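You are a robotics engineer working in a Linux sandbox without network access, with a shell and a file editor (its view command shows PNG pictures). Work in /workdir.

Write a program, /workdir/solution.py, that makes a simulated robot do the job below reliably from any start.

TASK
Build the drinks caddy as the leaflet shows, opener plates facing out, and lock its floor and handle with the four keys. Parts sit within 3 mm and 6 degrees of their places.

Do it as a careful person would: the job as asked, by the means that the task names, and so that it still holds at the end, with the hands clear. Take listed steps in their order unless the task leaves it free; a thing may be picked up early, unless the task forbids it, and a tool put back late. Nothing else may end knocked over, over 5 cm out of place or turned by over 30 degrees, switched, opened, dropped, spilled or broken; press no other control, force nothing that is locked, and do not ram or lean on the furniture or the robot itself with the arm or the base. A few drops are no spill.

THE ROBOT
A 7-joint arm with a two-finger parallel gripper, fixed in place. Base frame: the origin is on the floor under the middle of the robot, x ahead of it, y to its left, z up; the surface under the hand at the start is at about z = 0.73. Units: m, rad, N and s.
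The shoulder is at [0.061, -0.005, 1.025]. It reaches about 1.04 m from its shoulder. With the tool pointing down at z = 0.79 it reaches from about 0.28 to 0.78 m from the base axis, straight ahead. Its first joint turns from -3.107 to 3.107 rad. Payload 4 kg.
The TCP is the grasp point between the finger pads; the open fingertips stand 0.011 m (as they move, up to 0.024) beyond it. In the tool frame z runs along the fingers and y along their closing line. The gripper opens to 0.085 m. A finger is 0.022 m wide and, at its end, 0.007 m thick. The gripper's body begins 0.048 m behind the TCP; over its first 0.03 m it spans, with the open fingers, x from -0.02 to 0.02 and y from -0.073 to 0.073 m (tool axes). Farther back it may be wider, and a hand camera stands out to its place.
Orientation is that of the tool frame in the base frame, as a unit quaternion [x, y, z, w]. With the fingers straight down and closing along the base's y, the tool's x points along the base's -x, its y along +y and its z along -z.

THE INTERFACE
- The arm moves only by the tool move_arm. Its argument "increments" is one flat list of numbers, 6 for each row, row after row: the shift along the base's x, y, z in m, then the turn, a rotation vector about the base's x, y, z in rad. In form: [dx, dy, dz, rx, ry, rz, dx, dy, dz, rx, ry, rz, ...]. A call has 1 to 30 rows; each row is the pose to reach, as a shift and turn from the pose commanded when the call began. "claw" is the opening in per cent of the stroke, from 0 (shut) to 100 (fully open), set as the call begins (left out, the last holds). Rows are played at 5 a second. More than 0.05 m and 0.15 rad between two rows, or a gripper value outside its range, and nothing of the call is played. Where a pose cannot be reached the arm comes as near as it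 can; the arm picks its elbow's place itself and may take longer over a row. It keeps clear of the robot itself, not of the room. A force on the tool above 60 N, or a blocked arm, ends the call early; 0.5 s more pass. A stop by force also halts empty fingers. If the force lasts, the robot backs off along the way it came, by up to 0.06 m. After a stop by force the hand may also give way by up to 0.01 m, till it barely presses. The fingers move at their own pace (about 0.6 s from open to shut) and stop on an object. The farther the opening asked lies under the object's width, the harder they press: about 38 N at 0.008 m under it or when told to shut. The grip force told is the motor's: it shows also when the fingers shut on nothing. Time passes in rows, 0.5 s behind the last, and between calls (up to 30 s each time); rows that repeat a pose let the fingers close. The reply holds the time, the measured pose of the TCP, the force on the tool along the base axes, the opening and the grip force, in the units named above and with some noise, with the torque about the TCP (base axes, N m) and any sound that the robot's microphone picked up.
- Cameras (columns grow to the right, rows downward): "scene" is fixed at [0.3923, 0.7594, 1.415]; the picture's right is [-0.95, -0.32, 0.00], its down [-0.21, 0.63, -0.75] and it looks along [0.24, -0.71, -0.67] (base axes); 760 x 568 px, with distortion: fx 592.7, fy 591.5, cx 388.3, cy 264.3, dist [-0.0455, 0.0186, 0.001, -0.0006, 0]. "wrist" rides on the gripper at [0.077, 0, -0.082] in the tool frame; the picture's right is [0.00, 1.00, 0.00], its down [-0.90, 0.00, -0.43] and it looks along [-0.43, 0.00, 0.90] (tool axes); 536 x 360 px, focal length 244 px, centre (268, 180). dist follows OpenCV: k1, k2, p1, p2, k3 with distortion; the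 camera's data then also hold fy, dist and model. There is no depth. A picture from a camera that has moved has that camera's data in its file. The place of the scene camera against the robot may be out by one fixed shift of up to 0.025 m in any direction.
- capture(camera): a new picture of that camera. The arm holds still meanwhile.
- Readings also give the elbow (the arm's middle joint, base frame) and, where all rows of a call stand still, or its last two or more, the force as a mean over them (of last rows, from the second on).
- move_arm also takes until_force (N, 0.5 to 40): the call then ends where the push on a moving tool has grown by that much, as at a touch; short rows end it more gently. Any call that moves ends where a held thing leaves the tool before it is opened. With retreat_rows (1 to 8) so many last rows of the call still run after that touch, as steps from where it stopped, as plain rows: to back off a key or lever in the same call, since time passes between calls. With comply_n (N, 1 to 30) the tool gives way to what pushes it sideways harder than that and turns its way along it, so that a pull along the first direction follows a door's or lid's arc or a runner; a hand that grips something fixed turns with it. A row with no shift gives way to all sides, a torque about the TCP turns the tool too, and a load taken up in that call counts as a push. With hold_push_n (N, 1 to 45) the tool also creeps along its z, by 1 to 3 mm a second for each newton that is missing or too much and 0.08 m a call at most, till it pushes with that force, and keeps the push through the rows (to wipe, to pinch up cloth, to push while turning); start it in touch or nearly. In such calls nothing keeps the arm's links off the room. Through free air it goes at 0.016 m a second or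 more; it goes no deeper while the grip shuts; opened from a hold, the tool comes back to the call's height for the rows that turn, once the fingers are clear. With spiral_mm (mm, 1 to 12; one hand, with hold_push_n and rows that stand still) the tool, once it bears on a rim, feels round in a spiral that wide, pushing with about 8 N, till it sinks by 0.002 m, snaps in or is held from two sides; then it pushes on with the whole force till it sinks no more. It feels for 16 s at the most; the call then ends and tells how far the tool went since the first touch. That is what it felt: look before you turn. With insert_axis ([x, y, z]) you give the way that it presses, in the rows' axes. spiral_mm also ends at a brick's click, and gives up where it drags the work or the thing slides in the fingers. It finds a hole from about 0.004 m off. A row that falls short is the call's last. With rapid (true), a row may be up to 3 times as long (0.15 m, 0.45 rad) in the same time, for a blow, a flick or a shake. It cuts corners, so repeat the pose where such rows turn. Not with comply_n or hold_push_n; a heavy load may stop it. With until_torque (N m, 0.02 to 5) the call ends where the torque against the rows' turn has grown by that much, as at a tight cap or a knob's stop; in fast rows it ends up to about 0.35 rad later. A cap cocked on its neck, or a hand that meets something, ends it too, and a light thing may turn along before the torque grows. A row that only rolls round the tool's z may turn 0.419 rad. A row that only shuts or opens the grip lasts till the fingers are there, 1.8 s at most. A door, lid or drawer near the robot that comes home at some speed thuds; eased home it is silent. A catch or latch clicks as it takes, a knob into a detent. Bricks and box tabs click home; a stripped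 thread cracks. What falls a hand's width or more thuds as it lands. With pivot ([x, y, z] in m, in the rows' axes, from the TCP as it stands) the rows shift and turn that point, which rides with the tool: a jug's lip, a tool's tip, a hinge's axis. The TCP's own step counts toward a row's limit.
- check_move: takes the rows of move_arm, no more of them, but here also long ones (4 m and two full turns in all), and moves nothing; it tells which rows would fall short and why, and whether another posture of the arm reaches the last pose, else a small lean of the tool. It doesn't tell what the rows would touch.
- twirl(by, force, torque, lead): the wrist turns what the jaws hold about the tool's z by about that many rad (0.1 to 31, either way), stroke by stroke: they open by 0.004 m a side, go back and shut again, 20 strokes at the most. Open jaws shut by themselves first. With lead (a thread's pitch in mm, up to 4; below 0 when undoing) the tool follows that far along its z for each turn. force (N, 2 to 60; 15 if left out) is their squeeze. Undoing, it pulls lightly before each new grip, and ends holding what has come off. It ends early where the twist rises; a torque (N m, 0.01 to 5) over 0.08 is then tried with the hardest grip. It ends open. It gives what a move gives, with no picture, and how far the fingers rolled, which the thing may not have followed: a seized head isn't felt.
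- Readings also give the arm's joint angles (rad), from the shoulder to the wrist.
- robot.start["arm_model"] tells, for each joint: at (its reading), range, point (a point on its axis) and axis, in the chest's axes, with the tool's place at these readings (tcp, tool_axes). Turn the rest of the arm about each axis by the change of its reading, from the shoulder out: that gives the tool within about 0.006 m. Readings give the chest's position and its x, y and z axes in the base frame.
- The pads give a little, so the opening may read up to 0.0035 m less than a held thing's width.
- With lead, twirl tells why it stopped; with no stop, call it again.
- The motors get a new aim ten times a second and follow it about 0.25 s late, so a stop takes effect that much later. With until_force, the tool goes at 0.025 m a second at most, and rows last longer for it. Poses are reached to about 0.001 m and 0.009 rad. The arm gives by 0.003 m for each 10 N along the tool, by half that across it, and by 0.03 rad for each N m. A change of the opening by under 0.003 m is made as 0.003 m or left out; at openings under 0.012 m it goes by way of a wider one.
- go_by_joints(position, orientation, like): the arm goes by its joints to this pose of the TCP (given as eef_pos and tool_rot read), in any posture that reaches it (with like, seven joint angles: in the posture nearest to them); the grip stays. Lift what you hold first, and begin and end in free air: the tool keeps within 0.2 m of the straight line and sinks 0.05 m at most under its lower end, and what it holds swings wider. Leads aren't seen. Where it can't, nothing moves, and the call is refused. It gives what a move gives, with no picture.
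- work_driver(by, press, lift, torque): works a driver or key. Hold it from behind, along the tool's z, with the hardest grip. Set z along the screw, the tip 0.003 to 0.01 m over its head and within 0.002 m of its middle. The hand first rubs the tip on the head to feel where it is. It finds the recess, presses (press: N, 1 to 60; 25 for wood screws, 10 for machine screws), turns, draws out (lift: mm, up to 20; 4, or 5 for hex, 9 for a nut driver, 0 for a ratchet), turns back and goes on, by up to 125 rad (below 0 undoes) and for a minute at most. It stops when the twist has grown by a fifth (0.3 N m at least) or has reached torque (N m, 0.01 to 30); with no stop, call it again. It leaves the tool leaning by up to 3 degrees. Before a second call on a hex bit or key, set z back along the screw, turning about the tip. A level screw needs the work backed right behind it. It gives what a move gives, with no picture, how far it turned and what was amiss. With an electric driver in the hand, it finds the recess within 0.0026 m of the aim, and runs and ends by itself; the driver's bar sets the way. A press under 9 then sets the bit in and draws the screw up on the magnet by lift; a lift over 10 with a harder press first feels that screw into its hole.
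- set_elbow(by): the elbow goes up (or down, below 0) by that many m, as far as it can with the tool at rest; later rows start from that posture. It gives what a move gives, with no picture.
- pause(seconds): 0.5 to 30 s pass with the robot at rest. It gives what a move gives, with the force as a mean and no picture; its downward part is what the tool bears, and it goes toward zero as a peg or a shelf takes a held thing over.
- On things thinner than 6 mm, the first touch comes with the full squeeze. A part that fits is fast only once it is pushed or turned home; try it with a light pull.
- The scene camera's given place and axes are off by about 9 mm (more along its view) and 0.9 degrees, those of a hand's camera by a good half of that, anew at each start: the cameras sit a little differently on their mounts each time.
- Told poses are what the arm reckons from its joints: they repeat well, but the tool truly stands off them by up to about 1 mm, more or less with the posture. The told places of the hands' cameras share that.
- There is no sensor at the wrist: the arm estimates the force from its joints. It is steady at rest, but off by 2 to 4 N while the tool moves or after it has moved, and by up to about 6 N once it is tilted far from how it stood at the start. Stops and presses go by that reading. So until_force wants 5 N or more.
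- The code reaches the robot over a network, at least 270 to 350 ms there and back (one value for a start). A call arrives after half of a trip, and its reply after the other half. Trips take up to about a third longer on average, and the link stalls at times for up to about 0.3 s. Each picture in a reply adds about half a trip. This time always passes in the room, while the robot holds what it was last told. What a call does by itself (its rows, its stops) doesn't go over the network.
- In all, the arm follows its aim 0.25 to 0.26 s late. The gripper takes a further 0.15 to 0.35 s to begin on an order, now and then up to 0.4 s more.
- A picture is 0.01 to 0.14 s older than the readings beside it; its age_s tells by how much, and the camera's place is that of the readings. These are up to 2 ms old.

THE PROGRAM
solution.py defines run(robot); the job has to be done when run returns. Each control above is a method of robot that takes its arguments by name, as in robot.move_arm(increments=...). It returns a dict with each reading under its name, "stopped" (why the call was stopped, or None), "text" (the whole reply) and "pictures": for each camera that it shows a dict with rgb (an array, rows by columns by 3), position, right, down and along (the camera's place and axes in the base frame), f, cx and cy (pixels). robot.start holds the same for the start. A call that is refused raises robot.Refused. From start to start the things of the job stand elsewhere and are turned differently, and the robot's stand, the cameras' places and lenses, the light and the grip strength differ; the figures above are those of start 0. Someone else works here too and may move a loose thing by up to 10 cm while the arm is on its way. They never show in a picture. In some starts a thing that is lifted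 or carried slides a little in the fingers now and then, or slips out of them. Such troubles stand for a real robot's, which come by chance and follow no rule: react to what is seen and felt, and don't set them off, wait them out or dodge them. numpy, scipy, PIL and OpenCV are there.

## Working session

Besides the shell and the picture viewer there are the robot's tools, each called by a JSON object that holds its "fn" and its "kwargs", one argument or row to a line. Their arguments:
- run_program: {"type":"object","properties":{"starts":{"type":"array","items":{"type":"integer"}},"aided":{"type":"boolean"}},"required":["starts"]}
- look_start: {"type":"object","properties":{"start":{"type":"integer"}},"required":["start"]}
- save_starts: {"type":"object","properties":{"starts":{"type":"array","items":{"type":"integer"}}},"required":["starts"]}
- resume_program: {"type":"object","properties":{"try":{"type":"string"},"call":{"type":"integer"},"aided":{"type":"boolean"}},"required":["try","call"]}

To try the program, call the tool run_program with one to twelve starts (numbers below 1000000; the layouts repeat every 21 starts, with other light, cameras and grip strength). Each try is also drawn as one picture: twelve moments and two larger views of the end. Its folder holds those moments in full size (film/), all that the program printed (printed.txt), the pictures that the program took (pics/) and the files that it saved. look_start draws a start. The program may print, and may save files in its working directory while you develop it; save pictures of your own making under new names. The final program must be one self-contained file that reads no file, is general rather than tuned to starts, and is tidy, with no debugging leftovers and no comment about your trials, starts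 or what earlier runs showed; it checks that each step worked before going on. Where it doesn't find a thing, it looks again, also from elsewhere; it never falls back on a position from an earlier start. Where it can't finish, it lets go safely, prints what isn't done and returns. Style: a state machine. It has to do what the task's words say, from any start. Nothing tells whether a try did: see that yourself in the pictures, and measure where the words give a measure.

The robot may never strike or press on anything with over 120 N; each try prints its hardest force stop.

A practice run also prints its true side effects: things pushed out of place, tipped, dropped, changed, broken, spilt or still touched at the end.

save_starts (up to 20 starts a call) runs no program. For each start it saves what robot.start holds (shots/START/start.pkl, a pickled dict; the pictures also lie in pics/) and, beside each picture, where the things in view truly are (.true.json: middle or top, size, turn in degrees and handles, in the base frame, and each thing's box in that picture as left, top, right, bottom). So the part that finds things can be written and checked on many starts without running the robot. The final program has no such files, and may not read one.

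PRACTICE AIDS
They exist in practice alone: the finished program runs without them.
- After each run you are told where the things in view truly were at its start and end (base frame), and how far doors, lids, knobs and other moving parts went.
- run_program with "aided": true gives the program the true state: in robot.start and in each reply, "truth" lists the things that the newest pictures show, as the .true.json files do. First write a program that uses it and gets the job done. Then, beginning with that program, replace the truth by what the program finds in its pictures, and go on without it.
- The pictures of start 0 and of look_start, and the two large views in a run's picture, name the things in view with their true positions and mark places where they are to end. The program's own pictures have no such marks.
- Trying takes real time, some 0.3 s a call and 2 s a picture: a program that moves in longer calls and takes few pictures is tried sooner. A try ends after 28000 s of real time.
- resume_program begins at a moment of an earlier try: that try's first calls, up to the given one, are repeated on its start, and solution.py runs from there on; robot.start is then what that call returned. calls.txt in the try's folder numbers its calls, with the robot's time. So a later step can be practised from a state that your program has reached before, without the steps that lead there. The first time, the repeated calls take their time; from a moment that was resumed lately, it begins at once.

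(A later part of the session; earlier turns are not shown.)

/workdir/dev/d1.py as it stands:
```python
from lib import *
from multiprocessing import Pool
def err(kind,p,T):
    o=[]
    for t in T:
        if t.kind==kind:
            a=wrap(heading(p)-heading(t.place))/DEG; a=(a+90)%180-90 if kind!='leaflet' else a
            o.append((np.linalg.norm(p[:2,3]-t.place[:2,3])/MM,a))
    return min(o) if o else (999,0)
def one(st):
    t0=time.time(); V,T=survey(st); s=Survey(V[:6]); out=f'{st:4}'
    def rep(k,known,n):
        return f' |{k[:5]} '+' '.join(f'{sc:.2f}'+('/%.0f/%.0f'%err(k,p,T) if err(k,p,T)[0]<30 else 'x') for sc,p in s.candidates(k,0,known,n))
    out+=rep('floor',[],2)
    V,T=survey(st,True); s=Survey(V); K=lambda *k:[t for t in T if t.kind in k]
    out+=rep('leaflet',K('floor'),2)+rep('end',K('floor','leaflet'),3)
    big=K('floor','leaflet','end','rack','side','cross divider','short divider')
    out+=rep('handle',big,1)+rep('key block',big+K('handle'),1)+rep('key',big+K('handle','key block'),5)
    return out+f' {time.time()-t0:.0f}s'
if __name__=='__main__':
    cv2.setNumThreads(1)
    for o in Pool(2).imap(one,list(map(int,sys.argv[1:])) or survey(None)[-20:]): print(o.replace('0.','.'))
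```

```bash
cd /workdir; cat src/b_vision.py src/c_arm.py
```

```text
# ---------------------------------------------------------------- pictures and edge fitting

class Lens:
    """Corrections to the hand camera's told pose and focal length."""

    def __init__(self):
        self.mount, self.zoom = np.eye(4), 1.0


class View:
    """One picture of the hand camera; the fingers and any `held` things (in the tool's frame) hide a part of it."""

    def __init__(self, picture, opening, lens, held=()):
        self.rgb = picture["rgb"].astype(np.float32)
        axes = np.c_[picture["right"], picture["down"], picture["along"]]
        self.told = pose(picture["position"], Rotation.from_matrix(axes).as_matrix())
        self.tool = self.told @ inv(CAMERA_MOUNT)
        self.focal, self.centre = picture["f"], np.array([picture["cx"], picture["cy"]])
        self.hand = Thing("hand", self.tool, finger_shape(opening))
        self.blinds = Solids([self.hand] + [Thing(t.kind, self.tool @ t.place) for t in held])
        self.lens = lens

    @property
    def camera(self):
        return self.told @ self.lens.mount

    def project(self, points):
        local = apply(inv(self.camera), points)
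        return local[:, :2] / np.maximum(local[:, 2:], 1e-3) * self.focal * self.lens.zoom + self.centre

    def inside(self, pixels, border=3):
        size = np.array(self.rgb.shape[1::-1])
        return ((pixels > border) & (pixels < size - 1 - border)).all(1)

    def sees(self, points, others=None):
        eye = self.camera[:3, 3]
        seen = self.inside(self.project(points))
        seen[seen] = ~self.blinds.hide(points[seen], eye, 1.2 * MM)
        if others is not None:
            seen[seen] = ~others.hide(points[seen], eye, -0.4 * MM)
        return seen

    def read(self, pixels, image=None):
        """The picture's values at a two-dimensional array of pixel positions."""
        pixels = pixels.astype(np.float32)
        return cv2.remap(self.rgb if image is None else image, pixels[..., 0], pixels[..., 1],
                         cv2.INTER_LINEAR, borderMode=cv2.BORDER_REPLICATE)


class Samples:
    """Points on the visible edges of some things, with the picture's contrast across each."""

    STEP, GAMMA = 0.5, 2.4

    def __init__(self, view, things, others, reach, spacing=3.0):
        self.view, self.reach = view, reach
        play = (0.3 if len(things) > 1 else 0.1) * MM
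        eye = view.camera[:3, 3]
        points, runs, labels = [np.zeros((0, 3))], [np.zeros((0, 3))], [np.zeros(0, int)]
        for thing in things:
            local_eye = apply(inv(thing.place), eye)
            for a, b, face, other in thing.shape.edges:
                if max(face @ (local_eye - a), other @ (local_eye - a)) <= 0:
                    continue
                ends = apply(thing.place, [a, b])
                length = min(np.linalg.norm(np.subtract(*view.project(ends))), 400)
                if length > 4:
                    along = np.linspace(1.8 / length, 1 - 1.8 / length, max(int(length / spacing), 1))
                    points.append(ends[0] + along[:, None] * (ends[1] - ends[0]))
                    runs.append(np.tile((b - a) @ thing.place[:3, :3].T / np.linalg.norm(b - a), (len(along), 1)))
                    labels.append(np.full(len(along), len(labels)))
        points, runs, labels = np.vstack(points), np.vstack(runs), np.concatenate(labels)
        if things[0].kind == "hand":
            seen = view.inside(view.project(points))
        else:
            seen = view.sees(points, Solids(things))
            seen[seen] = ~others.hide(points[seen], eye, 0.2 * MM)
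        self.points, labels = points[seen], labels[seen]
        self.count = len(self.points)
        if not self.count:
            return
        self.pixels = view.project(self.points)
        tangent = view.project(self.points + runs[seen] * MM) - self.pixels
        tangent /= np.linalg.norm(tangent, axis=1, keepdims=True)
        self.normal = tangent[:, ::-1] * (1, -1)
        self.weight = 1 / np.maximum(np.bincount(labels)[labels] / 6, 1) / self._crowding(tangent, labels)
        self.play = play * view.focal / np.linalg.norm(self.points - eye, axis=1)
        self._scan(tangent)

    def _crowding(self, tangent, labels):
        """Parallel edges that lie close together in the picture disturb each other."""
        offset = self.pixels[None] - self.pixels[:, None]
        across = np.abs((offset * self.normal[:, None]).sum(2))
        along = np.abs((offset * tangent[:, None]).sum(2))
        near = (across < 2.8) & (along < 3) & (labels[None] != labels[:, None]) & (np.abs(tangent @ tangent.T) > 0.9)
        return np.where(near.any(1), 6.0, 1.0)

    def _scan(self, tangent):
        self.offsets = np.arange(-self.reach - 3, self.reach + 3.01, self.STEP)
        line = self.pixels[:, None] + self.offsets[None, :, None] * self.normal[:, None]
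        colour = sum(self.view.read(line + k * tangent[:, None]) for k in (-1.2, 0, 1.2)) / 3
        level = gaussian_filter1d(colour.mean(2), 2 / self.STEP, axis=1, mode="nearest")
        self.contrast = self._steepness(colour) / (level + 40)
        sharp = self._steepness(255 * (colour / 255) ** self.GAMMA)
        left, middle, right = sharp[:, :-2], sharp[:, 1:-1], sharp[:, 2:]
        peak = (middle > left) & (middle >= right) & (self.contrast[:, 1:-1] > 0.022)
        self.peak_at = self.offsets[1:-1] + self.STEP * 0.5 * (left - right) / np.minimum(left - 2 * middle + right, -1e-6)
        self.peak_size = np.where(peak, np.minimum(self.contrast[:, 1:-1] / 0.09, 1.0), 0)

    def _steepness(self, colour):
        slope = gaussian_filter1d(colour, 0.7 / self.STEP, axis=1, order=1, mode="nearest") / self.STEP
        return np.linalg.norm(2 * slope - slope.mean(2, keepdims=True), axis=2) / np.sqrt(3)

    def camera_motion(self):
        """Pixels of movement across the edges for a movement of the points in the camera's frame."""
        local = apply(inv(self.view.camera), self.points)
        scale = self.view.focal / local[:, 2:]
        return local, np.c_[self.normal, -(self.normal * local[:, :2]).sum(1) / local[:, 2]] * scale

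    def motion(self, frame):
        """The same for a step (shift and turn) of the things in the axes of `frame`."""
        gradient = self.camera_motion()[1] @ self.view.camera[:3, :3].T @ frame[:3, :3]
        return np.c_[gradient, np.cross(apply(inv(frame), self.points), gradient)]

    def lens_motion(self):
        """The same for a step of the camera on its mount and a change of its focal length."""
        local, gradient = self.camera_motion()
        return np.c_[-gradient, -np.cross(local, gradient), ((self.pixels - self.view.centre) * self.normal).sum(1)]

    def match(self, predicted, width):
        """For each sample the edge nearest to its predicted offset, and the trust in it."""
        trust = self.peak_size * np.exp(-0.5 * (self.peak_at - predicted[:, None]) ** 2 / (width ** 2 + self.play[:, None] ** 2))
        best = trust.argmax(1)
        rows = np.arange(self.count)
        return self.peak_at[rows, best], trust[rows, best]

    def votes(self, motion, steps):
        """How well each of many steps lays the samples on edges."""
        support = np.minimum(self.contrast / 0.09, 1.0)
        support = support - 0.5 * gaussian_filter1d(support, 2.5 / self.STEP, axis=1, mode="nearest")
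        index = np.rint((motion @ steps.T - self.offsets[0]) / self.STEP).astype(int)
        index = np.clip(index, 0, len(self.offsets) - 1)
        return np.sqrt(self.weight) @ np.take_along_axis(support, index, 1)


def solve(groups, motions, prior, start, widths):
    """Robust least squares for a step that lays the samples on the picture's edges.

    `prior` holds the step's standard deviations, `start` the part of it already taken."""
    step = np.zeros(len(prior))
    for width in widths:
        normal = np.diag(1 / prior ** 2)
        right = -start / prior ** 2
        for group, motion in zip(groups, motions):
            found, trust = group.match(motion @ step, width)
            weighted = motion.T * (trust * group.weight / (0.25 ** 2 + 4 * group.play ** 2))
            normal = normal + weighted @ motion
            right = right + weighted @ found
        step = np.linalg.solve(normal, right)
    return step


class Fit:
    """Lays a rigid group of things on the edges in some pictures, beginning from the step `seed`.

    `prior` gives how far the group may be off, in the axes of `frame` (mm and degrees);
    `search` maps up to three of these six freedoms to a range that is tried throughout."""

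    UNIT = np.array([MM] * 3 + [DEG] * 3)

    def __init__(self, views, things, others, frame, prior, search=None, seed=(0,) * 6):
        self.views, self.things, self.others, self.frame = views, things, others, frame
        self.score, self.count, self.move = 0.0, 0, np.eye(4)
        self._advance(np.array(seed) * self.UNIT)
        if search:
            self._search(search)
        taken = np.zeros(6)
        for widths in ((1.5, 1.2, 1.0), (0.9, 0.7, 0.6, 0.6)):
            groups = self._sample(3)
            if not groups:
                return
            motions = [g.motion(self.move @ frame) for g in groups]
            step = solve(groups, motions, np.array(prior) * self.UNIT, taken, widths)
            taken += step
            self._advance(step)
        hits = [g.match(m @ step, 0.8)[1] > 0.2 for g, m in zip(groups, motions)]
        weights = np.sqrt(np.concatenate([g.weight for g in groups]))
        self.count = len(weights)
        self.score = weights @ np.concatenate(hits) / (weights.sum() + 1)

    @property
    def offset(self):
        """The whole step in millimetres and degrees."""
        return to_step(inv(self.frame) @ self.move @ self.frame) / self.UNIT

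    def moved(self):
        return [Thing(t.kind, from_step(to_step(self.move @ t.place)), t.shape) for t in self.things]

    def adopt(self):
        """Moves things that stand on the table to their new places, at the heights they had."""
        for thing, moved in zip(self.things, self.moved()):
            step = step_between(thing.place, moved.place) * (1, 1, 0, 0, 0, 1)
            thing.place = from_step(to_step(stepped(thing.place, step)))

    def _advance(self, step):
        self.move = self.move @ self.frame @ from_step(step) @ inv(self.frame)

    def _sample(self, reach, spacing=3.0):
        groups = [Samples(view, self.moved(), self.others, reach, spacing) for view in self.views]
        return [g for g in groups if g.count]

    def _search(self, search):
        groups, frame = self._sample(1, 5.0), self.move @ self.frame
        if not groups:
            return
        speed = np.percentile(np.abs(np.vstack([g.motion(frame) for g in groups])), 90, axis=0) * self.UNIT
        spans = {axis: span * speed[axis] for axis, span in search.items()}
        lines = [np.linspace(-span, span, 2 * int(np.clip(np.ceil(spans[axis]), 1, 12)) + 1) * self.UNIT[axis]
                 for axis, span in search.items()]
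        steps = np.zeros((np.prod([len(line) for line in lines]), 6))
        steps[:, list(search)] = np.stack(np.meshgrid(*lines), -1).reshape(-1, len(lines))
        groups = self._sample(int(min(sum(spans.values()), 45)) + 1, 5.0)
        self._advance(steps[sum(g.votes(g.motion(frame), steps) for g in groups).argmax()])


def fit_on_table(views, things, others, seeds=((0,) * 6,)):
    """The best fit of things that can only have slid and turned on the table."""
    frame, others = levelled(things[0].place), Solids(others)
    prior = [4, 4, 0.1 if things[0].kind == "key" else 0.5, 0.03, 0.03, 3]
    fits = [Fit(views, things, others, frame, prior, search, seed) for seed in seeds for search in (None, {0: 6, 1: 6, 5: 4})]
    return max(fits, key=lambda fit: fit.score - 0.04 * (fit is not fits[0]))


def calibrate(views, floor, others):
    """Corrects the views' lens and the floor's place together; returns the share of edges met."""
    prior = np.r_[np.array([5, 5, 9, 1, 1, 1]) * Fit.UNIT, 0.005, np.array([30, 30, 0.15, 0.05, 0.05, 10]) * Fit.UNIT]
    lens, others = views[0].lens, Solids(others)
    total = np.r_[to_step(lens.mount), lens.zoom - 1, np.zeros(6)]
    for reach, widths in ((12, (6, 5, 4, 3)), (6, (3, 2, 1.5)), (3, (1.2, 0.8)), (3, (0.7, 0.6, 0.6))):
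        groups = [g for g in (Samples(view, [floor], others, reach) for view in views) if g.count]
        motions = [np.c_[g.lens_motion(), g.motion(floor.place)] for g in groups]
        step = solve(groups, motions, prior, total, widths)
        total += step
        floor.place = floor.place @ from_step(step[7:])
        lens.mount, lens.zoom = from_step(total[:6]), 1 + total[6]
    floor.place = levelled(floor.place)
    return np.mean(np.concatenate([g.match(m @ step, 0.8)[1] > 0.2 for g, m in zip(groups, motions)]))


def centre_fingers(views):
    """Shifts the lens sideways so that the fingers are seen where they are."""
    fits = [Fit([view], [view.hand], None, view.tool, [0.01, 3, 0.01, 0.01, 0.01, 0.01], {1: 3}) for view in views]
    views[0].lens.mount = shift(-np.median([fit.offset[1] for fit in fits])) @ views[0].lens.mount


# ---------------------------------------------------------------- reach and free space

SHOULDER = np.array([0.061, 0.0, 1.025])
UPPER_ARM, FOREARM, WRIST, STRETCH = 0.4207, 0.3144, 0.3095, 0.727
DOWN = np.diag([1.0, -1.0, -1.0])


class Trouble(Exception):
    """A step did not go as planned."""


def raised(place, height):
    return shift(z=height) @ place


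def wrist_offset(tool):
    return tool[:3, 3] - WRIST * tool[:3, 2] - SHOULDER


def attitude(tool):
    """The tool's lean from straight down, the bearing of the wrist, and the camera's bearing from that."""
    axis = np.cross([0, 0, -1], tool[:3, 2])
    lean = axis * np.arccos(np.clip(-tool[2, 2], -1, 1)) / max(np.linalg.norm(axis), 1e-9)
    offset = wrist_offset(tool)
    bearing = np.arctan2(offset[1], offset[0])
    return lean, bearing, wrap(heading(turn(-lean) @ tool[:3, :3]) - bearing)


def reach_margin(tool):
    """How far a pose lies inside what the arm reaches with its elbow up, in millimetres or degrees."""
    offset = wrist_offset(tool)
    span = np.linalg.norm(offset)
    margin = min(STRETCH - span, span - 0.26) / MM
    if margin < 0:
        return margin
    along = offset / span
    up = np.array([0, 0, 1]) - along[2] * along
    foot = (UPPER_ARM ** 2 - FOREARM ** 2 + span ** 2) / (2 * span)
    elbow = foot * along + np.sqrt(UPPER_ARM ** 2 - foot ** 2) * up / np.linalg.norm(up)
    bend = np.arccos((offset - elbow) @ tool[:3, 2] / FOREARM) / DEG
    return min(margin, 116 - bend, 155 - abs(attitude(tool)[2]) / DEG)


def drawn_in(tool):
    """The same pose, moved level toward the robot if that is needed to reach it."""
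    offset = wrist_offset(tool)
    level = np.linalg.norm(offset[:2])
    excess = max(level - np.sqrt(max((STRETCH - 0.008) ** 2 - offset[2] ** 2, 0.01)), 0)
    return pose(np.r_[-offset[:2] * excess / level, 0]) @ tool


def glide(a, b, length, angle):
    """Poses on the straight line from a to b; the camera never swings past the robot's side."""
    (lean_a, *twist_a), (lean_b, *twist_b) = attitude(a), attitude(b)
    start = np.r_[a[:3, 3], lean_a, sum(twist_a)]
    change = np.r_[b[:3, 3], lean_b, sum(twist_b)] - start
    count = int(np.ceil(max(np.linalg.norm(change[:3]) / length, np.linalg.norm(change[3:]) / angle, 1)))
    steps = start + change * np.arange(1, count + 1)[:, None] / count
    return [pose(s[:3], turn(s[3:6]) @ turn([0, 0, s[6]]) @ DOWN) for s in steps]


@lru_cache(maxsize=None)
def bare_hand(opening):
    return Solids([Thing("hand", np.eye(4), hand_shape(opening))])


class Space:
    """Things to keep clear of. The table and the `close` ones are placed so surely that the hand may come nearer."""

    FAR, TRUST = 15.0, 4.0

    def __init__(self, things, close=()):
        self.far = Solids([t for t in things if t not in close])
        self.close = Solids(close)

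    def gap(self, body, place):
        height = (np.min(body.cloud @ place[2, :3]) + place[2, 3] - TABLE) / MM
        return min(self.far.gap(body, place, self.FAR * MM) / MM,
                   self.close.gap(body, place, self.FAR * MM) / MM + self.TRUST,
                   np.interp(height, (-100, 0, 1.2, 10, 20), (-100, 0, 10, 12, 20)))

    def sweep(self, body, places, least=-np.inf):
        """The smallest gap (mm) of a body on straight lines through some places."""
        smallest = self.gap(body, places[0])
        for a, b in zip(places, places[1:]):
            for place in between(a, b, 0.012, 0.08):
                if smallest < least:
                    return smallest
                smallest = min(smallest, self.gap(body, place))
        return smallest

    def route(self, bodies, start, end, sag=0):
        """The corners of a clear way from `start` to `end`: up, across and down if that can be.

        The way across leaves room for a held part to slide down by `sag` millimetres."""
        def gap(tool):
            return min(self.gap(body, tool) for body in bodies)

        def clear(a, b, need=12.0):
            return all(reach_margin(p) > -1 and gap(p) >= need for p in glide(a, b, 0.012, 0.08)[::-1])

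        leaving, arriving = (min(gap(p) - 0.7, 6.0) for p in (start, end))
        if np.linalg.norm(start[:2, 3] - end[:2, 3]) < 0.03 and clear(start, end, min(leaving, arriving)):
            return [start, end]
        for slack in sorted({sag, 0}, reverse=True):
            for level in max(start[2, 3], end[2, 3]) + np.arange(0, 0.4, 0.02):
                up, over = (drawn_in(raised(p, (level - p[2, 3]) / MM)) for p in (start, end))
                if (clear(end, over, arriving) and clear(start, up, leaving) and clear(up, over)
                        and (not slack or clear(raised(up, -slack), raised(over, -slack), 3))):
                    return [up, over, end]

        chance = np.random.default_rng(0)
        trees = [[[start]], [[end]]]
        for round_ in range(1500):
            side = round_ % 2
            path = trees[side][chance.integers(len(trees[side]))]
            step = chance.normal((0, 0, 0.04, 0, 0, 0), (0.05, 0.05, 0.04, 0.1, 0.1, 0.2)) * chance.uniform(0.3, 1.5)
            node = stepped(path[-1], step)
            if gap(node) < 12 or not clear(path[-1], node, 12.0 if len(path) > 1 else (leaving, arriving)[side]):
                continue
            trees[side].append(path + [node])
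            for other in sorted(trees[1 - side][1:], key=lambda p: len(p) * 40 + apart(p[-1], node)[0])[:2]:
                if clear(node, other[-1]):
                    corners = path + [node] + other[::-1]
                    return (corners[::-1] if side else corners)[1:]
        raise Trouble("no clear way for the arm")


# ---------------------------------------------------------------- the arm

class Arm:
    """`tool` is the measured pose and `aim` the commanded one, which is reckoned along."""

    def __init__(self, robot):
        self.robot, self.lens = robot, Lens()
        self._note(robot.start)
        self.aim = self.tool

    def _note(self, reply):
        self.tool = pose(reply["eef_pos"], Rotation.from_quat(reply["tool_rot"]).as_matrix())
        self.opening = reply["gripper_width"] / MM
        self.force = np.array(reply["contact_force"])
        self.stopped = reply["stopped"]

    def play(self, poses, **options):
        """Goes through the poses; returns False if something stopped the tool."""
        resting = self.force
        for first in range(0, len(poses), 30):
            batch = poses[first:first + 30]
            rows = np.concatenate([step_between(self.aim, p) for p in batch])
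            self._note(self.robot.move_arm(increments=rows.tolist(), **options))
            distance, angle = apart(self.tool, batch[-1])
            pressing = np.linalg.norm(self.force - resting) > options.get("until_force", 15)
            if self.stopped or (not pressing and (distance > 10 or angle > 3)):
                self.aim = self.tool
                return False
            self.aim = stepped(batch[-1], (0.3 if distance < 2 else 0) * step_between(batch[-1], self.tool))
            if pressing and "until_force" in options:
                return False
        return True

    def move(self, target, pace=0.04):
        if not self.play(glide(self.aim, target, pace, 0.13)):
            raise Trouble(f"the arm did not get to its pose ({self.stopped})")

    def travel(self, target, pace):
        """A move; high above the table, an arm that has wound itself up gets there by its joints."""
        if self.play(glide(self.aim, target, pace, 0.13)):
            return
        if min(self.tool[2, 3], target[2, 3]) < 1.02 or np.linalg.norm(self.force) > 15:
            raise Trouble(f"the arm did not get to its pose ({self.stopped})")
        self.swing_to(target)

    def shifted(self, vector):
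        return pose(vector) @ self.aim

    def settle(self, target, point=(0, 0, 0)):
        """Brings a point of the tool's frame exactly to where it lies at the target pose."""
        distance, angle = apart(self.tool, target)
        if distance > 5 or angle > 0.5:
            self.move(target, 0.02)
        goal = apply(target, point) - self.tool[:3, :3] @ point
        if np.linalg.norm(goal - self.tool[:3, 3]) > 0.4 * MM:
            self.move(self.shifted(goal - self.aim[:3, 3]))

    def feel(self, direction, marks, paces, force):
        """Goes slowly past marks (mm) along a direction; returns True if the tool met something."""
        distances = [0.0]
        for mark, pace in zip(marks, paces):
            count = int(np.ceil(abs(mark - distances[-1]) / pace))
            distances += list(np.linspace(distances[-1], mark, count + 1)[1:])
        return not self.play([self.shifted(np.multiply(direction, d * MM)) for d in distances[1:]], until_force=force)

    def set_opening(self, opening):
        self._note(self.robot.move_arm(increments=[0.0] * 6, claw=float(np.clip(100 * opening / FULL_OPENING, 0, 100))))

    def swing_to(self, target):
        """Goes by the joints into the elbow-up posture at a pose."""
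        _, bearing, twist = attitude(target)
        self._note(self.robot.go_by_joints(
            position=target[:3, 3].tolist(), orientation=Rotation.from_matrix(target[:3, :3]).as_quat().tolist(),
            like=[float(bearing), 0.6, 0.0, 1.3, 0.0, 1.1, float(twist)]))
        self.aim = self.tool

    def look(self, held=()):
        view = View(self.robot.capture(camera="wrist")["pictures"]["wrist"], self.opening, self.lens, held)
        self.tool = view.tool
        return view
```

```bash
cd /workdir/dev; cat t_plan.py lib.py ed.py debug.py resume.py ../build.py ../s.sh ../d.sh
```

```text
from lib import *
from t_map import top
import sys
def sim(lay,T=None):
    if T is None: V,T=load(survey_logs()[lay])
    b=Bench(); fl=[t for t in T if t.kind=='floor'][0]
    if fl.place[1,0]<0: fl.place=fl.place@HALF_TURN
    b.things=T; b.built=[fl]; b.ground=stub_ground(T); out=[]; t0=time.time(); im=None
    try:
        for k in range(30):
            if not b.steps: break
            e=b.next_errand(); old=e.part.place
            if e.seat.manner=='drag': e.part.place=b.frame@e.seat.way[-1]
            else: e.part.place=b.frame@e.seat.home
            if e.seat.manner in('park','drag'): out.append(f"{e.seat.manner[0].upper()}:{e.part.kind}{apart(old,e.part.place)[0]:.0f}/{e.merit:.0f}")
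            else:
                if im is None: im=top([t for t in T if t is not e.part],390)
                b.steps.pop(0); out.append(f"{e.merit:.0f}")
                if e.part not in b.built: b.built.append(e.part)
    except Trouble as t: out.append('TROUBLE '+str(t))
    print(lay,' '.join(out),f'{time.time()-t0:.0f}s',flush=True)
    im=top(T,390) if im is None else im
    cv2.putText(im,str(lay),(5,20),0,0.7,(0,0,0),2)
    return im
if __name__=='__main__':
    from multiprocessing import Pool
    L=list(map(int,sys.argv[1:])) or list(survey_logs())
    sheet(Pool(2).map(sim,L,1),2200)
import glob,pickle,time,sys
for f in sorted(glob.glob('/workdir/src/*.py')): exec(compile(open(f).read(),f,'exec'))
np.set_printoptions(precision=2,suppress=True,linewidth=200)
TABLE_TOP = Thing("table", on_table(0.6, 0, 0), Shape().solid(2, rectangle(-600, 600, -1200, 1200), -90, 0, 3000))
def survey_logs():
    out={}
    for d in glob.glob('/workdir/runs/00[678]_start*')+glob.glob('/workdir/runs/*_svy*'):
        out[int(d.split('start')[1])]=d
    return dict(sorted(out.items()))
def load(d):
    L=pickle.load(open(d+'/log.pkl','rb'))
    T={}
    for x in L:
        for t in x.get('truth') or []:
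            if 'yaw' in t and 'size' in t: T[(t['name'],tuple(t['centre']))]=t
    things=[]
    for t in T.values():
        k=t['name'].replace('caddy ','').replace('tusk ','').replace('end rack','rack').replace('board rack','rack')
        if k not in SHAPES: continue
        p=on_table(*t['centre'][:2],t['yaw']*DEG); p[2,3]=t['foot_top_z'][0]
        if t['name']=='end rack': p=p@spin(z=180)
        if k=='leaflet': p=p@spin(z=90)@shift(-96.5)
        things.append(Thing(k,p))
    ln=Lens(); V=[View(x['pictures']['wrist'],x['gripper_width']*1000,ln) for x in L[1:] if 'wrist' in x['pictures']]
    return V,things
def draw(view,things,others=(),sc=2,box=None):
    im=cv2.resize(view.rgb,None,fx=sc,fy=sc,interpolation=cv2.INTER_CUBIC).clip(0,255); im=((im/255)**0.8*255).astype(np.uint8)
    for t in things:
        g=Samples(view,[t],Solids([o for o in list(things)+list(others) if o is not t and o.kind!='hand']),3)
        if not g.count: continue
        ok=g.match(np.zeros(g.count),0.8)[1]>0.2
        for u,o in zip(g.pixels,ok): cv2.circle(im,tuple(np.rint(((u+0.5)*sc-0.5)*16).astype(int).tolist()),14,(0,255,0) if o else (255,0,255),-1,cv2.LINE_AA,4)
    if box: im=im[box[1]*sc:box[3]*sc,box[0]*sc:box[2]*sc]
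    return im
def sheet(ims,W=2150,name='/workdir/pics/a.png'):
    x=y=h=0; pl=[]
    for im in ims:
        if x+im.shape[1]>W: x=0;y+=h+2;h=0
        pl.append((x,y)); x+=im.shape[1]+2; h=max(h,im.shape[0])
    M=np.zeros((y+h,max(a+im.shape[1] for (a,b),im in zip(pl,ims)),3),np.uint8)
    for (a,b),im in zip(pl,ims): M[b:b+im.shape[0],a:a+im.shape[1]]=im
    cv2.imwrite(name,M[...,::-1])
def _kind(n): return n.replace('caddy ','').replace('tusk ','').replace('end rack','rack').replace('board rack','rack')
def _tplace(t):
    k=_kind(t['name']); p=on_table(*t['centre'][:2],t['yaw']*DEG); p[2,3]=t['foot_top_z'][0]
    if t['name']=='end rack': p=p@spin(z=180)
    if k=='leaflet': p=p@spin(z=90)@shift(-96.5)
    return p
def cache_surveys():
    out={}
    for f in sorted(glob.glob('/workdir/runs/0*/log.pkl')):
        d=f.split('/')[-2]; st=int(d.split('start')[1])
        try: L=pickle.load(open(f,'rb'))
        except Exception: continue
        if len(L)<9 or 'picture' not in L[0] or L[7].get('state')!='survey': continue
        T={}
        for x in L[:9]:
            for t in x.get('truth') or []:
                if 'yaw' in t and 'size' in t: T[(t['name'],tuple(t['centre']))]=t
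        if not T: continue
        out[st]=dict(pics=[(x['picture'],x['opening']) for x in L[:9]],truth=list(T.values()),mount=L[8]['mount'],zoom=L[8].get('zoom',1.0),run=d)
    pickle.dump(out,open('/workdir/dev/surveys.pkl','wb')); return out
def view_of(pic,op,ln):
    rgb=pic['rgb']; return View(dict(pic,rgb=cv2.imdecode(rgb,1) if rgb.ndim<3 else rgb),op,ln)
def survey(st,cal=False,_c={}):
    if not _c: _c.update(pickle.load(open('/workdir/dev/surveys.pkl','rb')))
    if st is None: return sorted(_c)
    s=_c[st]; ln=Lens()
    if cal: ln.mount,ln.zoom=s['mount'],s['zoom']
    return [view_of(p,o,ln) for p,o in s['pics']],[Thing(_kind(t['name']),_tplace(t)) for t in s['truth'] if _kind(t['name']) in SHAPES]

def stub_ground(T):
    p=Solids([t for t in T if t.kind!='leaflet']).cloud[:,:2]
    return Ground(np.ones(CELLS,np.uint8),p.min(0),np.vstack([p]+[t.place[:2,3] for t in T if t.kind=='leaflet']).max(0))
import re
def sub(f,a,b,n=1):
    s=open(f).read(); assert s.count(a)>=1,(f,a); open(f,'w').write(s.replace(a,b) if n==0 else s.replace(a,b,n))
def cut(f,a,z,b):
    s=open(f).read(); i=s.index(a); j=s.index(z,i); open(f,'w').write(s[:i]+b+s[j:])
A,B,C,D,E,F=[f'/workdir/src/{x}.py' for x in 'a_geometry b_vision c_arm d_plan e_find f_job'.split()]


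# ================================================================ development only
import pickle, time, traceback
np.set_printoptions(precision=2, suppress=True, linewidth=200)
_F=open('dbg.txt','w'); _print=print
def print(*a): _print(*a,file=_F); _F.flush()
LOG = []; TRUTH = {}; JOB = [None]; NCALL = [0]; LAST = [None]
def _kind(n): return n.replace('caddy ','').replace('tusk ','').replace('end rack','rack').replace('board rack','rack')
def _tplace(t):
    k=_kind(t['name']); p=on_table(*t['centre'][:2],t['yaw']*DEG); p[2,3]=t['foot_top_z'][0]
    if t['name']=='end rack': p=p@spin(z=180)
    if k=='leaflet': p=p@spin(z=90)@shift(-96.5)
    return p
def TRUTH_THINGS():
    return [Thing(_kind(t['name']),_tplace(t)) for t in TRUTH.values() if _kind(t['name']) in SHAPES]
class Spy:
    def __init__(s,r): s.r=r; s.start=r.start; s.Refused=r.Refused; s.t=0
    def rot(s,r):
        R=Rotation.from_quat(r['tool_rot']); d=(R*s.__dict__.get('R',R).inv()).as_rotvec()/DEG; s.R=R; return d.round(1)
    def __getattr__(s,n):
        def f(**k):
            r=getattr(s.r,n)(**k); NCALL[0]+=1
            if NCALL[0]>1000: print('>> too many calls'); raise SystemExit
            if n=='capture':
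                LAST[0]=r.get('truth')
                j=JOB[0]
                for t in r.get('truth') or []:
                    if 'yaw' in t and 'size' in t:
                        if j.calibrated and _kind(t['name']) in SHAPES and t['tilt']>20 and t['foot_top_z'][0]<0.76: print(f"    ?? {t['name']} lies at {t['centre']} yaw {t['yaw']} tilt {t['tilt']}")
                        elif j.calibrated and _kind(t['name']) in SHAPES:
                            q=_tplace(t); pc=r['pictures'][k['camera']]
                            tool=pose(pc['position'],np.c_[pc['right'],pc['down'],pc['along']])@inv(CAMERA_MOUNT)
                            d=min([apart(tool@j.hold if j.hold is not None and o is j.errand.part else o.place,q)[0] for o in j.bench.things if o.kind==_kind(t['name'])] or [0])
                            if d>4.5+6*(t['name']=='caddy leaflet')+9*any(o.kind=='short divider' for o in j.bench.built): print(f"    ?? {t['name']} is {d:.0f} mm off the model: {t['centre']} yaw {t['yaw']} tilt {t['tilt']}")
                LOG.append(dict(picture=r['pictures'][k['camera']],camera=k['camera'],opening=j.arm.opening,mount=j.arm.lens.mount,zoom=j.arm.lens.zoom,truth=r.get('truth'),call=NCALL[0],
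                    things=[(t.kind,t.place.copy(),t in j.bench.built) for t in j.bench.things],hold=j.hold,
                    part=j.bench.things.index(j.errand.part) if j.errand and j.errand.part in j.bench.things else None,state=getattr(j,'dbg',''),seat=j.errand and j.errand.seat.name))
                print(f'    [{NCALL[0]}] picture {len(LOG)-1}')
                if j.errand and 'handle' in j.errand.seat.name and j.dbg not in('approach','carry','check'): _relative(('end','handle','key'))
            elif n!='check_move':
                s.t=r['time_s']
                inc=np.reshape(k.get('increments',[0]*6),(-1,6))
                print(f"    [{NCALL[0]}] {r['time_s']:.0f}s {n[:4]} {len(inc)} {inc[-1]/Fit.UNIT} {' '.join(f'{a[0]}{b:.0f}' for a,b in k.items() if a in('claw','until_force'))} -> {r['eef_pos']} R{s.rot(r)} F{r['contact_force']} T{r['ft_torque']} w{r['gripper_width']*1000:.1f} el{r['elbow'][2]:.2f} {(r['stopped'] or '')[:60]}")
            return r
        return f
def _wrap(cls,name):
    f=getattr(cls,name)
    def g(self,*a,**k):
        r=f(self,*a,**k)
        if r is not None and hasattr(r,'score'):
            print(f'    {name} {r.things[0].kind} x{len(r.things)} score {r.score:.2f} n{r.count} off {r.offset}')
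            LOG[-1]['after']=[(t.kind,t.place.copy(),t in self.bench.built) for t in self.bench.things]
        return r
    setattr(cls,name,g)
for _n in ('refit','refit_hold'): _wrap(Job,_n)
def _relative(only=None):
    T=[t for t in LAST[0] or [] if 'yaw' in t and 'size' in t]; fl=[t for t in T if t['name']=='caddy floor']
    if not fl: return
    p=_tplace(fl[0]); p=p@HALF_TURN if p[1,0]<0 else p
    o=f"  truth floor {fl[0]['centre']} {fl[0]['yaw']} t{fl[0]['tilt']}:"
    for t in T:
        q=inv(p)@_tplace(t)
        if t is not fl[0] and np.abs(q[:2,3]).max()<0.135 and _kind(t['name']) not in('key block','rack') and (not only or (_kind(t['name']) in only and (t['name']!='tusk key' or q[2,3]>0.1))): o+=f" {_kind(t['name'])}{(q[:3,3]/MM).round(0).astype(int).tolist()}/{heading(q)/DEG:.0f}/t{t['tilt']}"
    print(o)
def _state(name):
    f=getattr(Job,name)
    def g(self):
        self.dbg=name; JOB[0]=self
        e=self.errand
        print(f"  {name}" if name!='approach' else f"== {e.seat.name}: {e.part.kind} at {e.part.place[:3,3].round(3).tolist()} merit {e.merit:.1f} grip {to_step(e.grip.tool)[:3]/MM} z {e.grip.tool[:3,2]}")
        try: r=f(self)
        except Trouble as t: print('!! trouble in',name,':',t); raise
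        if name in('check','gauge','inspect'): _relative()
        if name=='list_things': print('    stock',[(t.kind,nearest_rest(t)[0],t.place[:3,3].round(3).tolist()) for t in self.bench.things if nearest_rest(t)[0]])
        return r
    setattr(Job,name,g)
for _n in STATES: _state(_n)
_run=run
def run(robot):
    t0=time.process_time()
    try: _run(Spy(robot))
    except SystemExit: pass
    except Exception: _print(traceback.format_exc()[-600:]); print(traceback.format_exc())
    finally:
        for x in LOG: x['picture']=dict(x['picture'],rgb=cv2.imencode('.png',x['picture']['rgb'])[1])
        pickle.dump(LOG,open('log.pkl','wb')); print('cpu',round(time.process_time()-t0))
        _print(''.join(l for l in open('dbg.txt') if l.startswith(('Not','Done','>>')))[-500:])
def _resume(self):
    """resume just after a check or leave picture"""
    JOB[0]=self; R=RESUME; b=self.bench
    LOG.extend([dict(picture=dict(rgb=np.zeros((2,2,3),np.uint8)))]*9)
    b.things=[Thing(k,np.array(p)) for k,p,_ in R['things']]
    b.built=[t for t,x in zip(b.things,R['things']) if x[2]]
    b.ground=Ground()
    self.arm.lens.mount=np.array(R['mount']); self.arm.lens.zoom=R['zoom']
    if R['state']=='check':
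        if b.things[R['part']] not in b.built: b.built.append(b.things[R['part']])
        while b.steps.pop(0)[0].name!=R['seat']: pass
    return self.choose
Job.survey=_resume
"""python build.py [final] [resume RUN PIC [done=N]] [extra.py ...]"""
import glob,sys,re,pickle,base64
s=''.join(open(f).read() for f in sorted(glob.glob('/workdir/src/*.py')))
if 'final' not in sys.argv:
    body=s[s.index('# ------------------------------------------------------------ states'):s.index('\ndef run(')]
    s+='\nSTATES=%r\n'%re.findall(r'    def (\w+)\(self\)',body)+open('/workdir/dev/debug.py').read()
    if 'resume' in sys.argv:
        i=sys.argv.index('resume'); x=pickle.load(open(f'/workdir/runs/{sys.argv[i+1]}/log.pkl','rb'))[int(sys.argv[i+2])]
        d=dict(things=[(k,p.tolist(),b) for k,p,b in x.get('after') or x['things']],mount=x['mount'].tolist(),zoom=float(x['zoom']),part=x['part'],seat=x['seat'],state=x['state'])
        s+=f'RESUME={d!r}\n'+open('/workdir/dev/resume.py').read(); print('picture was call',x['call'],x['state'],x['seat'])
    for a in sys.argv[1:]:
        if a.endswith('.py'): s+=open(a).read()
open('/workdir/solution.py','w').write(s); compile(s,'solution.py','exec'); print(s.count('\n'),'lines')
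#!/bin/bash
# s.sh run : short story of each try
for d in /workdir/runs/$1*; do echo "--- $(basename $d): $(grep -E "^==|!!|^Not|^Done|^>>" $d/dbg.txt | sed 's/: [a-z ]* at \[.*/;/; s/^== //; s/.s spot on the table/-park/; s/left /L/; s/right /R/; s/floor key/fk/; s/handle key/hk/; s/ divider//; s/trouble in //; s/ the / /g; s/handle.s first end/h1/; s/handle.s middle/hm/' | uniq -c | sed 's/^ *1 //' | tr -s ' ' | tr '\n' ' ' | cut -c1-${2:-700})"; done
#!/bin/bash
# d.sh run pattern lines-after [lines-before]
grep -B${4:-0} -A${3:-30} -m1 -- "$2" /workdir/runs/$1/dbg.txt | tr -s ' ' | sed 's/\[ /[/g; s/ \]/]/g; s/ -\?0\. / 0 /g; s/ -\?0\. / 0 /g; s/ R\[[^]]*\]//; s/ el[0-9.]*//; s/stopped in row/stop/; s/ the force on the tool.*/ force/; s/ move / m/; s/^ //' | ( [ -n "$T" ] && cat || sed 's/ T\[[^]]*\]//' ) | sed -E 's/([0-9]\.[0-9])[0-9]( |\])/\1\2/g' | cut -c1-${W:-170}
```

```bash
cd /workdir/dev; cat mock.py d3.py
```

```text
"""crude offline stand-in: kinematic arm, flat-shaded renderer, parts stick to the hand"""
import sys,os,pickle,numpy as np,cv2
from scipy.spatial import HalfspaceIntersection, ConvexHull
import lib
from lib import *
COL={'floor':(235,195,140),'end':(150,105,55),'side':(225,185,125),'cross divider':(95,40,35),'short divider':(235,205,150),'handle':(235,210,160),'key':(90,60,50),'rack':(110,90,75),'key block':(120,100,85),'leaflet':(255,250,240),'hand':(35,35,35)}
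def render(cam,things,f=244.1,S=1):
    W,H=536,360; im=np.zeros((H,W,3),np.float32); im[:]=(125,130,135); Z=np.full((H,W),9.,np.float32)
    for t in things:
        M=inv(cam)@t.place; sols=t.shape.solids[:9] if t.kind=='hand' else t.shape.solids
        for planes,pts in sols:
            P=apply(M,pts); 
            if P[:,2].max()<0.01: continue
            u=P[:,:2]/np.maximum(P[:,2:],0.005)*f+(268,180)
            x0,y0=np.clip(np.floor(u.min(0)),0,(W,H)).astype(int); x1,y1=np.clip(np.ceil(u.max(0))+1,0,(W,H)).astype(int)
            if x1<=x0 or y1<=y0: continue
            n=planes[:,:3]@M[:3,:3].T; d=planes[:,3]+n@M[:3,3]
            X,Y=np.meshgrid((np.arange(x0,x1)-268)/f,(np.arange(y0,y1)-180)/f); R=np.stack([X,Y,np.ones_like(X)],-1).astype(np.float32)
            k=R@n.T.astype(np.float32); k[np.abs(k)<1e-9]=1e-9; tt=d.astype(np.float32)/k
            en=np.where(k<0,tt,0); i=en.argmax(-1); en=en.max(-1); le=np.where(k>0,tt,9).min(-1)
            m=(en<le)&(en>0)&(en<Z[y0:y1,x0:x1]); nw=planes[:,:3]@t.place[:3,:3].T
            sh=(0.62+0.38*nw[:,2]+0.13*nw[:,0]+0.07*nw[:,1])[i]
            if t.kind in('floor','handle','key block'):
                L=apply(inv(M),R*en[...,None])/MM
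                for hx in ((-92.5,92.5) if t.kind!='key block' else (-66,-22,22,66)): sh=np.where((abs(L[...,0]-hx)<6.1)&(abs(L[...,1])<6.1),0.15,sh)
            Z[y0:y1,x0:x1][m]=en[m]; im[y0:y1,x0:x1][m]=sh[m][:,None]*COL[t.kind]
    return np.clip(cv2.GaussianBlur(im,(0,0),0.8)+np.random.randn(H,W,3)*1.5,0,255).astype(np.uint8)
class Mock:
    class Refused(Exception): pass
    def __init__(s,start,events=None):
        V,s.T=load(survey_logs()[start]); s.tool=pose((0.5,0.1,1.02),DOWN); s.w=85.2; s.held=None; s.t=0; s.events=events or (lambda m,n:None); s.n=0
        s.start=s.reply(); s.start['truth']=s.truth(); s.worst=99
    def truth(s):
        nm={'floor':'caddy floor'}; out=[]
        for t in s.T:
            p=t.place@shift(96.5)@spin(z=-90) if t.kind=='leaflet' else t.place
            out.append(dict(name=nm.get(t.kind,t.kind),centre=p[:3,3].round(4).tolist(),yaw=heading(p)/DEG,size=0,tilt=round(np.degrees(np.arccos(min(p[2,2],1)))),foot_top_z=[p[2,3],0]))
        return out
    def reply(s,stop=None):
        s.t+=1.5; s.n+=1; s.events(s,s.n)
        return dict(stopped=stop,text='',time_s=s.t,eef_pos=s.tool[:3,3].round(4).tolist(),tool_rot=Rotation.from_matrix(s.tool[:3,:3]).as_quat().round(3).tolist(),contact_force=[0,0,0],ft_torque=[0,0,0],gripper_width=s.w/1000,gripper_force=0,elbow=[0,0,1.4],pictures={})
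    def go_by_joints(s,position,orientation,like): s.tool=pose(position,Rotation.from_quat(orientation).as_matrix()); return s.reply()
    def pause(s,seconds): return s.reply()
    def grip(s,w):
        if s.held and w>s.w:
            p=s.held.place
            if s.held.kind=='short divider' and 0.78<p[2,3]<0.8: p[2,3]=0.778
            if apart(p,settled(s.held))[0]<3: s.held.place=settled(s.held)
            fl=[t for t in s.T if t.kind=='floor'][0]
            for st in leaflet_steps():
                for se in st:
                    for f in (np.eye(4),HALF_TURN):
                        for f2 in (np.eye(4),HALF_TURN):
                            h=fl.place@f@se.home@f2
                            if se.kind==s.held.kind and max(apart(h,s.held.place))<(1.5 if se.kind=='handle' else 7): s.held.place=h
            s.held=None
        if w<s.w and not s.held:
            for t in s.T:
                ys=np.arange(-s.w/2,s.w/2,0.1); inside=np.zeros(len(ys),bool)
                for dx in (-8,0,8):
                  for dz in (3,9):
                    P=apply(s.tool,np.c_[ys*0+dx,ys,ys*0+finger_swing(s.w)[1]-dz]*MM)
                    for pl in Solids([t]).planes: inside|=((P@pl[:,:3].T-pl[:,3]).max(1)<0)
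                if inside.any() and np.ptp(ys[inside])>w:
                    t.place=pose(-s.tool[:3,1]*(ys[inside].max()+ys[inside].min())/2*MM)@t.place
                    H=inv(s.tool)@t.place; a=H[:3,np.abs(H[1,:3]).argmax()]; a=a*np.sign(a[1]); c=shift(z=finger_swing(s.w)[1]-6)
                    H=c@pose(rotation=turn(np.cross(a,[0,1,0])))@inv(c)@H; t.place=s.tool@H
                    s.held=t; s.H=H; s.w=min((6,8,11,18,26,28,48,50,72),key=lambda x:abs(x-np.ptp(ys[inside])+0.7)); return
        if not s.held: s.w=w
    def move_arm(s,increments,claw=None,until_force=None,**k):
        R=np.reshape(increments,(-1,6)); assert 1<=len(R)<=30
        d=np.diff(np.vstack([np.zeros(6),R]),axis=0)
        if np.linalg.norm(d[:,:3],axis=1).max()>0.05: raise s.Refused('long row')
        if claw is not None: s.grip(claw*0.852)
        t0=s.tool; other=Solids([t for t in s.T if t is not s.held]+[TABLE_TOP])
        for r in R:
            new=stepped(t0,r)
            if reach_margin(new)<-3: print('MOCK out of reach',s.n,reach_margin(new))
            g=other.gap(bare_hand(round(s.w)),new)/MM
            if g<0 and not until_force: print('MOCK hand hits',s.n,round(g,1))
            if s.held:
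                p=new@s.H; low=min(q[:,2].min() for q in Solids([Thing(s.held.kind,p)]).points)
                if low<TABLE-1e-5 and until_force and r[2]<-1e-3:
                    s.tool=raised(new,(TABLE-low)/MM); s.held.place=s.tool@s.H; return s.reply('force')
                fl=[t for t in s.T if t.kind=='floor'][0]; q=(inv(fl.place)@p)[:3,3]/MM
                home={'key':2 if q[2]<100 else 168.3,'side':24,'cross divider':48}.get(s.held.kind)
                if home and until_force and r[2]<-1e-3 and abs(q[0])<100 and abs(q[1])<80 and q[2]<home:
                    s.tool=raised(new,home-q[2]); s.held.place=s.tool@s.H; return s.reply('force')
                s.held.place=p
            s.tool=new
        return s.reply()
    def capture(s,camera):
        cam=s.tool@CAMERA_MOUNT; s.n+=1
        rgb=render(cam@from_step(np.array([2,-3,4,.2,-.3,.2])*Fit.UNIT),s.T+[Thing('hand',s.tool,hand_shape(s.w))])
        return dict(truth=s.truth(),pictures={'wrist':dict(rgb=rgb,position=cam[:3,3],right=cam[:3,0],down=cam[:3,1],along=cam[:3,2],f=244.1,cx=268,cy=180)})
def play(start,events=None):
    d=f'/workdir/runs/mock{start}'; os.makedirs(d,exist_ok=True); os.chdir(d)
    g={}; exec(compile(open('/workdir/solution.py').read(),'solution.py','exec'),g); m=Mock(start,events); g['run'](m); return m
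if __name__=='__main__':
    for a in sys.argv[1:]: t0=time.time(); m=play(int(a)); print('mock',a,m.n,'calls',round(time.time()-t0),'s')
import lib
from lib import *
from multiprocessing import Pool
from d1 import err
import builtins
def one(st):
    buf=[]; lib.print=lambda *a: buf.append(a)
    t0=time.time(); V,T=survey(st); out=f'{st:4}'; im=None
    try:
        fl=find_floor(V[:6]); sc=calibrate(V[:8],fl,[]); b=Bench(); b.things,b.built=[fl],[fl]
        try: take_stock(b,V[:8],[])
        except Trouble as t: out+=' TROUBLE '+str(t)
        sc2=calibrate(V,fl,b.others(fl))
        out+=f' cal {sc:.2f} {sc2:.2f}'
        for t in b.things:
            e=err(t.kind,t.place,T)
            if t.kind=='end':
                tt=min([x for x in T if x.kind=='end'],key=lambda x:apart(x.place,t.place)[0])
                if apart(tt.place,t.place)[1]>20: out+=' FLIP'
            if t.place[2,2]<0.9: out+=' LYING'
            if e[0]>(7 if t.kind=='leaflet' else 2.6) or abs(e[1])>3: out+=f' {t.kind} %.0f/%.0f'%e
        out+=' plates '+' '.join(f'{a[1]:.1f}/{a[2]:.1f}' for a in buf if 'plate' in a[0])
        if os.environ.get('V'):
            for a in buf: builtins.print(*a)
        im=np.dstack([b.ground.cells*150]*3).astype(np.uint8)
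        for t in b.things:
            for p in Solids([t]).points: cv2.polylines(im,[cv2.convexHull(np.rint((p[:,:2]-CORNER)/CELL)[:,::-1].astype(np.int32))],True,(255,200,0))
        im=np.ascontiguousarray(cv2.resize(im,None,fx=.6,fy=.6,interpolation=cv2.INTER_AREA)[::-1,::-1]); cv2.putText(im,str(st),(5,20),0,0.6,(255,255,255),1)
    except Trouble as t: out+=' TROUBLE '+str(t)
    return out+f' {time.time()-t0:.0f}s',im
import os
if __name__=='__main__':
    cv2.setNumThreads(1); ims=[]
    for o,im in Pool(2).imap(one,list(map(int,sys.argv[1:])) or survey(None)[-20:]): print(o.replace('0.','.'),flush=True); ims+=[im]*(im is not None)
    sheet(ims,2000)
```

View /workdir/start0/pics/000_scene.png

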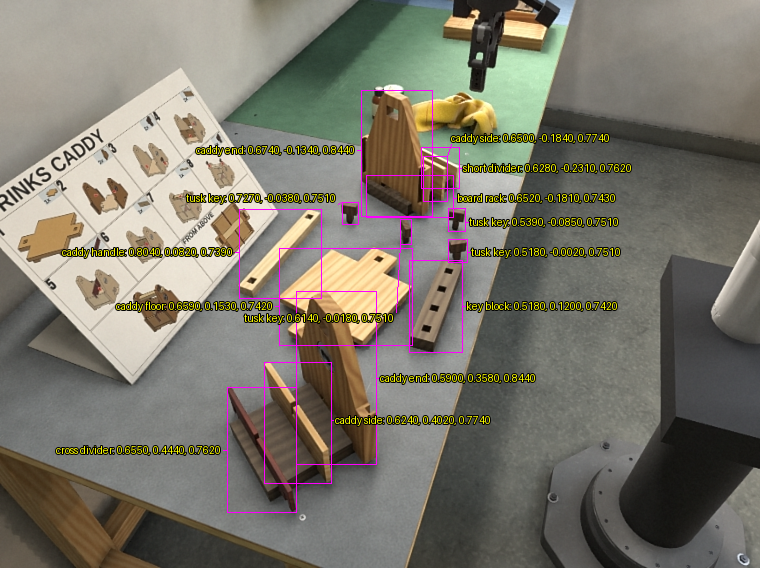

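```bash
cd /workdir/dev; OMP_NUM_THREADS=1 python t_plan.py 0 17 2 5; cat t_map.py | head -30
```

```text
0 P:key33/5 D:floor15/8 9 9 5 6 8 9 2 9 TROUBLE there is no way to bring the handle's first end to its place 13s
17 P:key88/8 P:key122/-3 D:floor15/8 9 9 6 6 8 9 7 9 TROUBLE there is no way to bring the handle's first end to its place 14s
5 P:handle69/4 P:key91/4 P:key206/1 D:floor15/9 7 9 5 6 9 6 5 9 6 8 8 6 8 P:key14/3 5 8 1s
2 P:handle369/7 P:key212/4 P:key40/5 P:handle412/5 9 7 6 6 8 9 6 9 5 8 8 6 8 6 8 3s
from lib import *
import sys
def top(T,S=700,extra=()):
    im=np.full((int(0.62*S),int(1.1*S),3),255,np.uint8)
    def px(p): return np.c_[(0.7-p[:,1])*S,(0.92-p[:,0])*S]
    col={'floor':(230,170,60),'end':(150,90,40),'side':(220,120,0),'cross divider':(150,0,0),'short divider':(200,180,0),'handle':(0,150,0),'key':(255,0,255),'rack':(120,120,120),'key block':(0,0,0),'leaflet':(0,0,255),'zone':(0,200,200),'hand':(255,0,0)}
    for t in list(T)+list(extra):
        for pts in Solids([t]).points:
            cv2.polylines(im,[cv2.convexHull(np.rint(px(pts)*16).astype(np.int32))],True,col[t.kind],1,cv2.LINE_AA,4)
    return im
if __name__=='__main__':
    ims=[]
    for lay,d in survey_logs().items():
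        V,T=load(d); im=top(T,390); cv2.putText(im,str(lay),(5,20),0,0.7,(0,0,0),2); ims.append(im)
    sheet(ims,2200)
```

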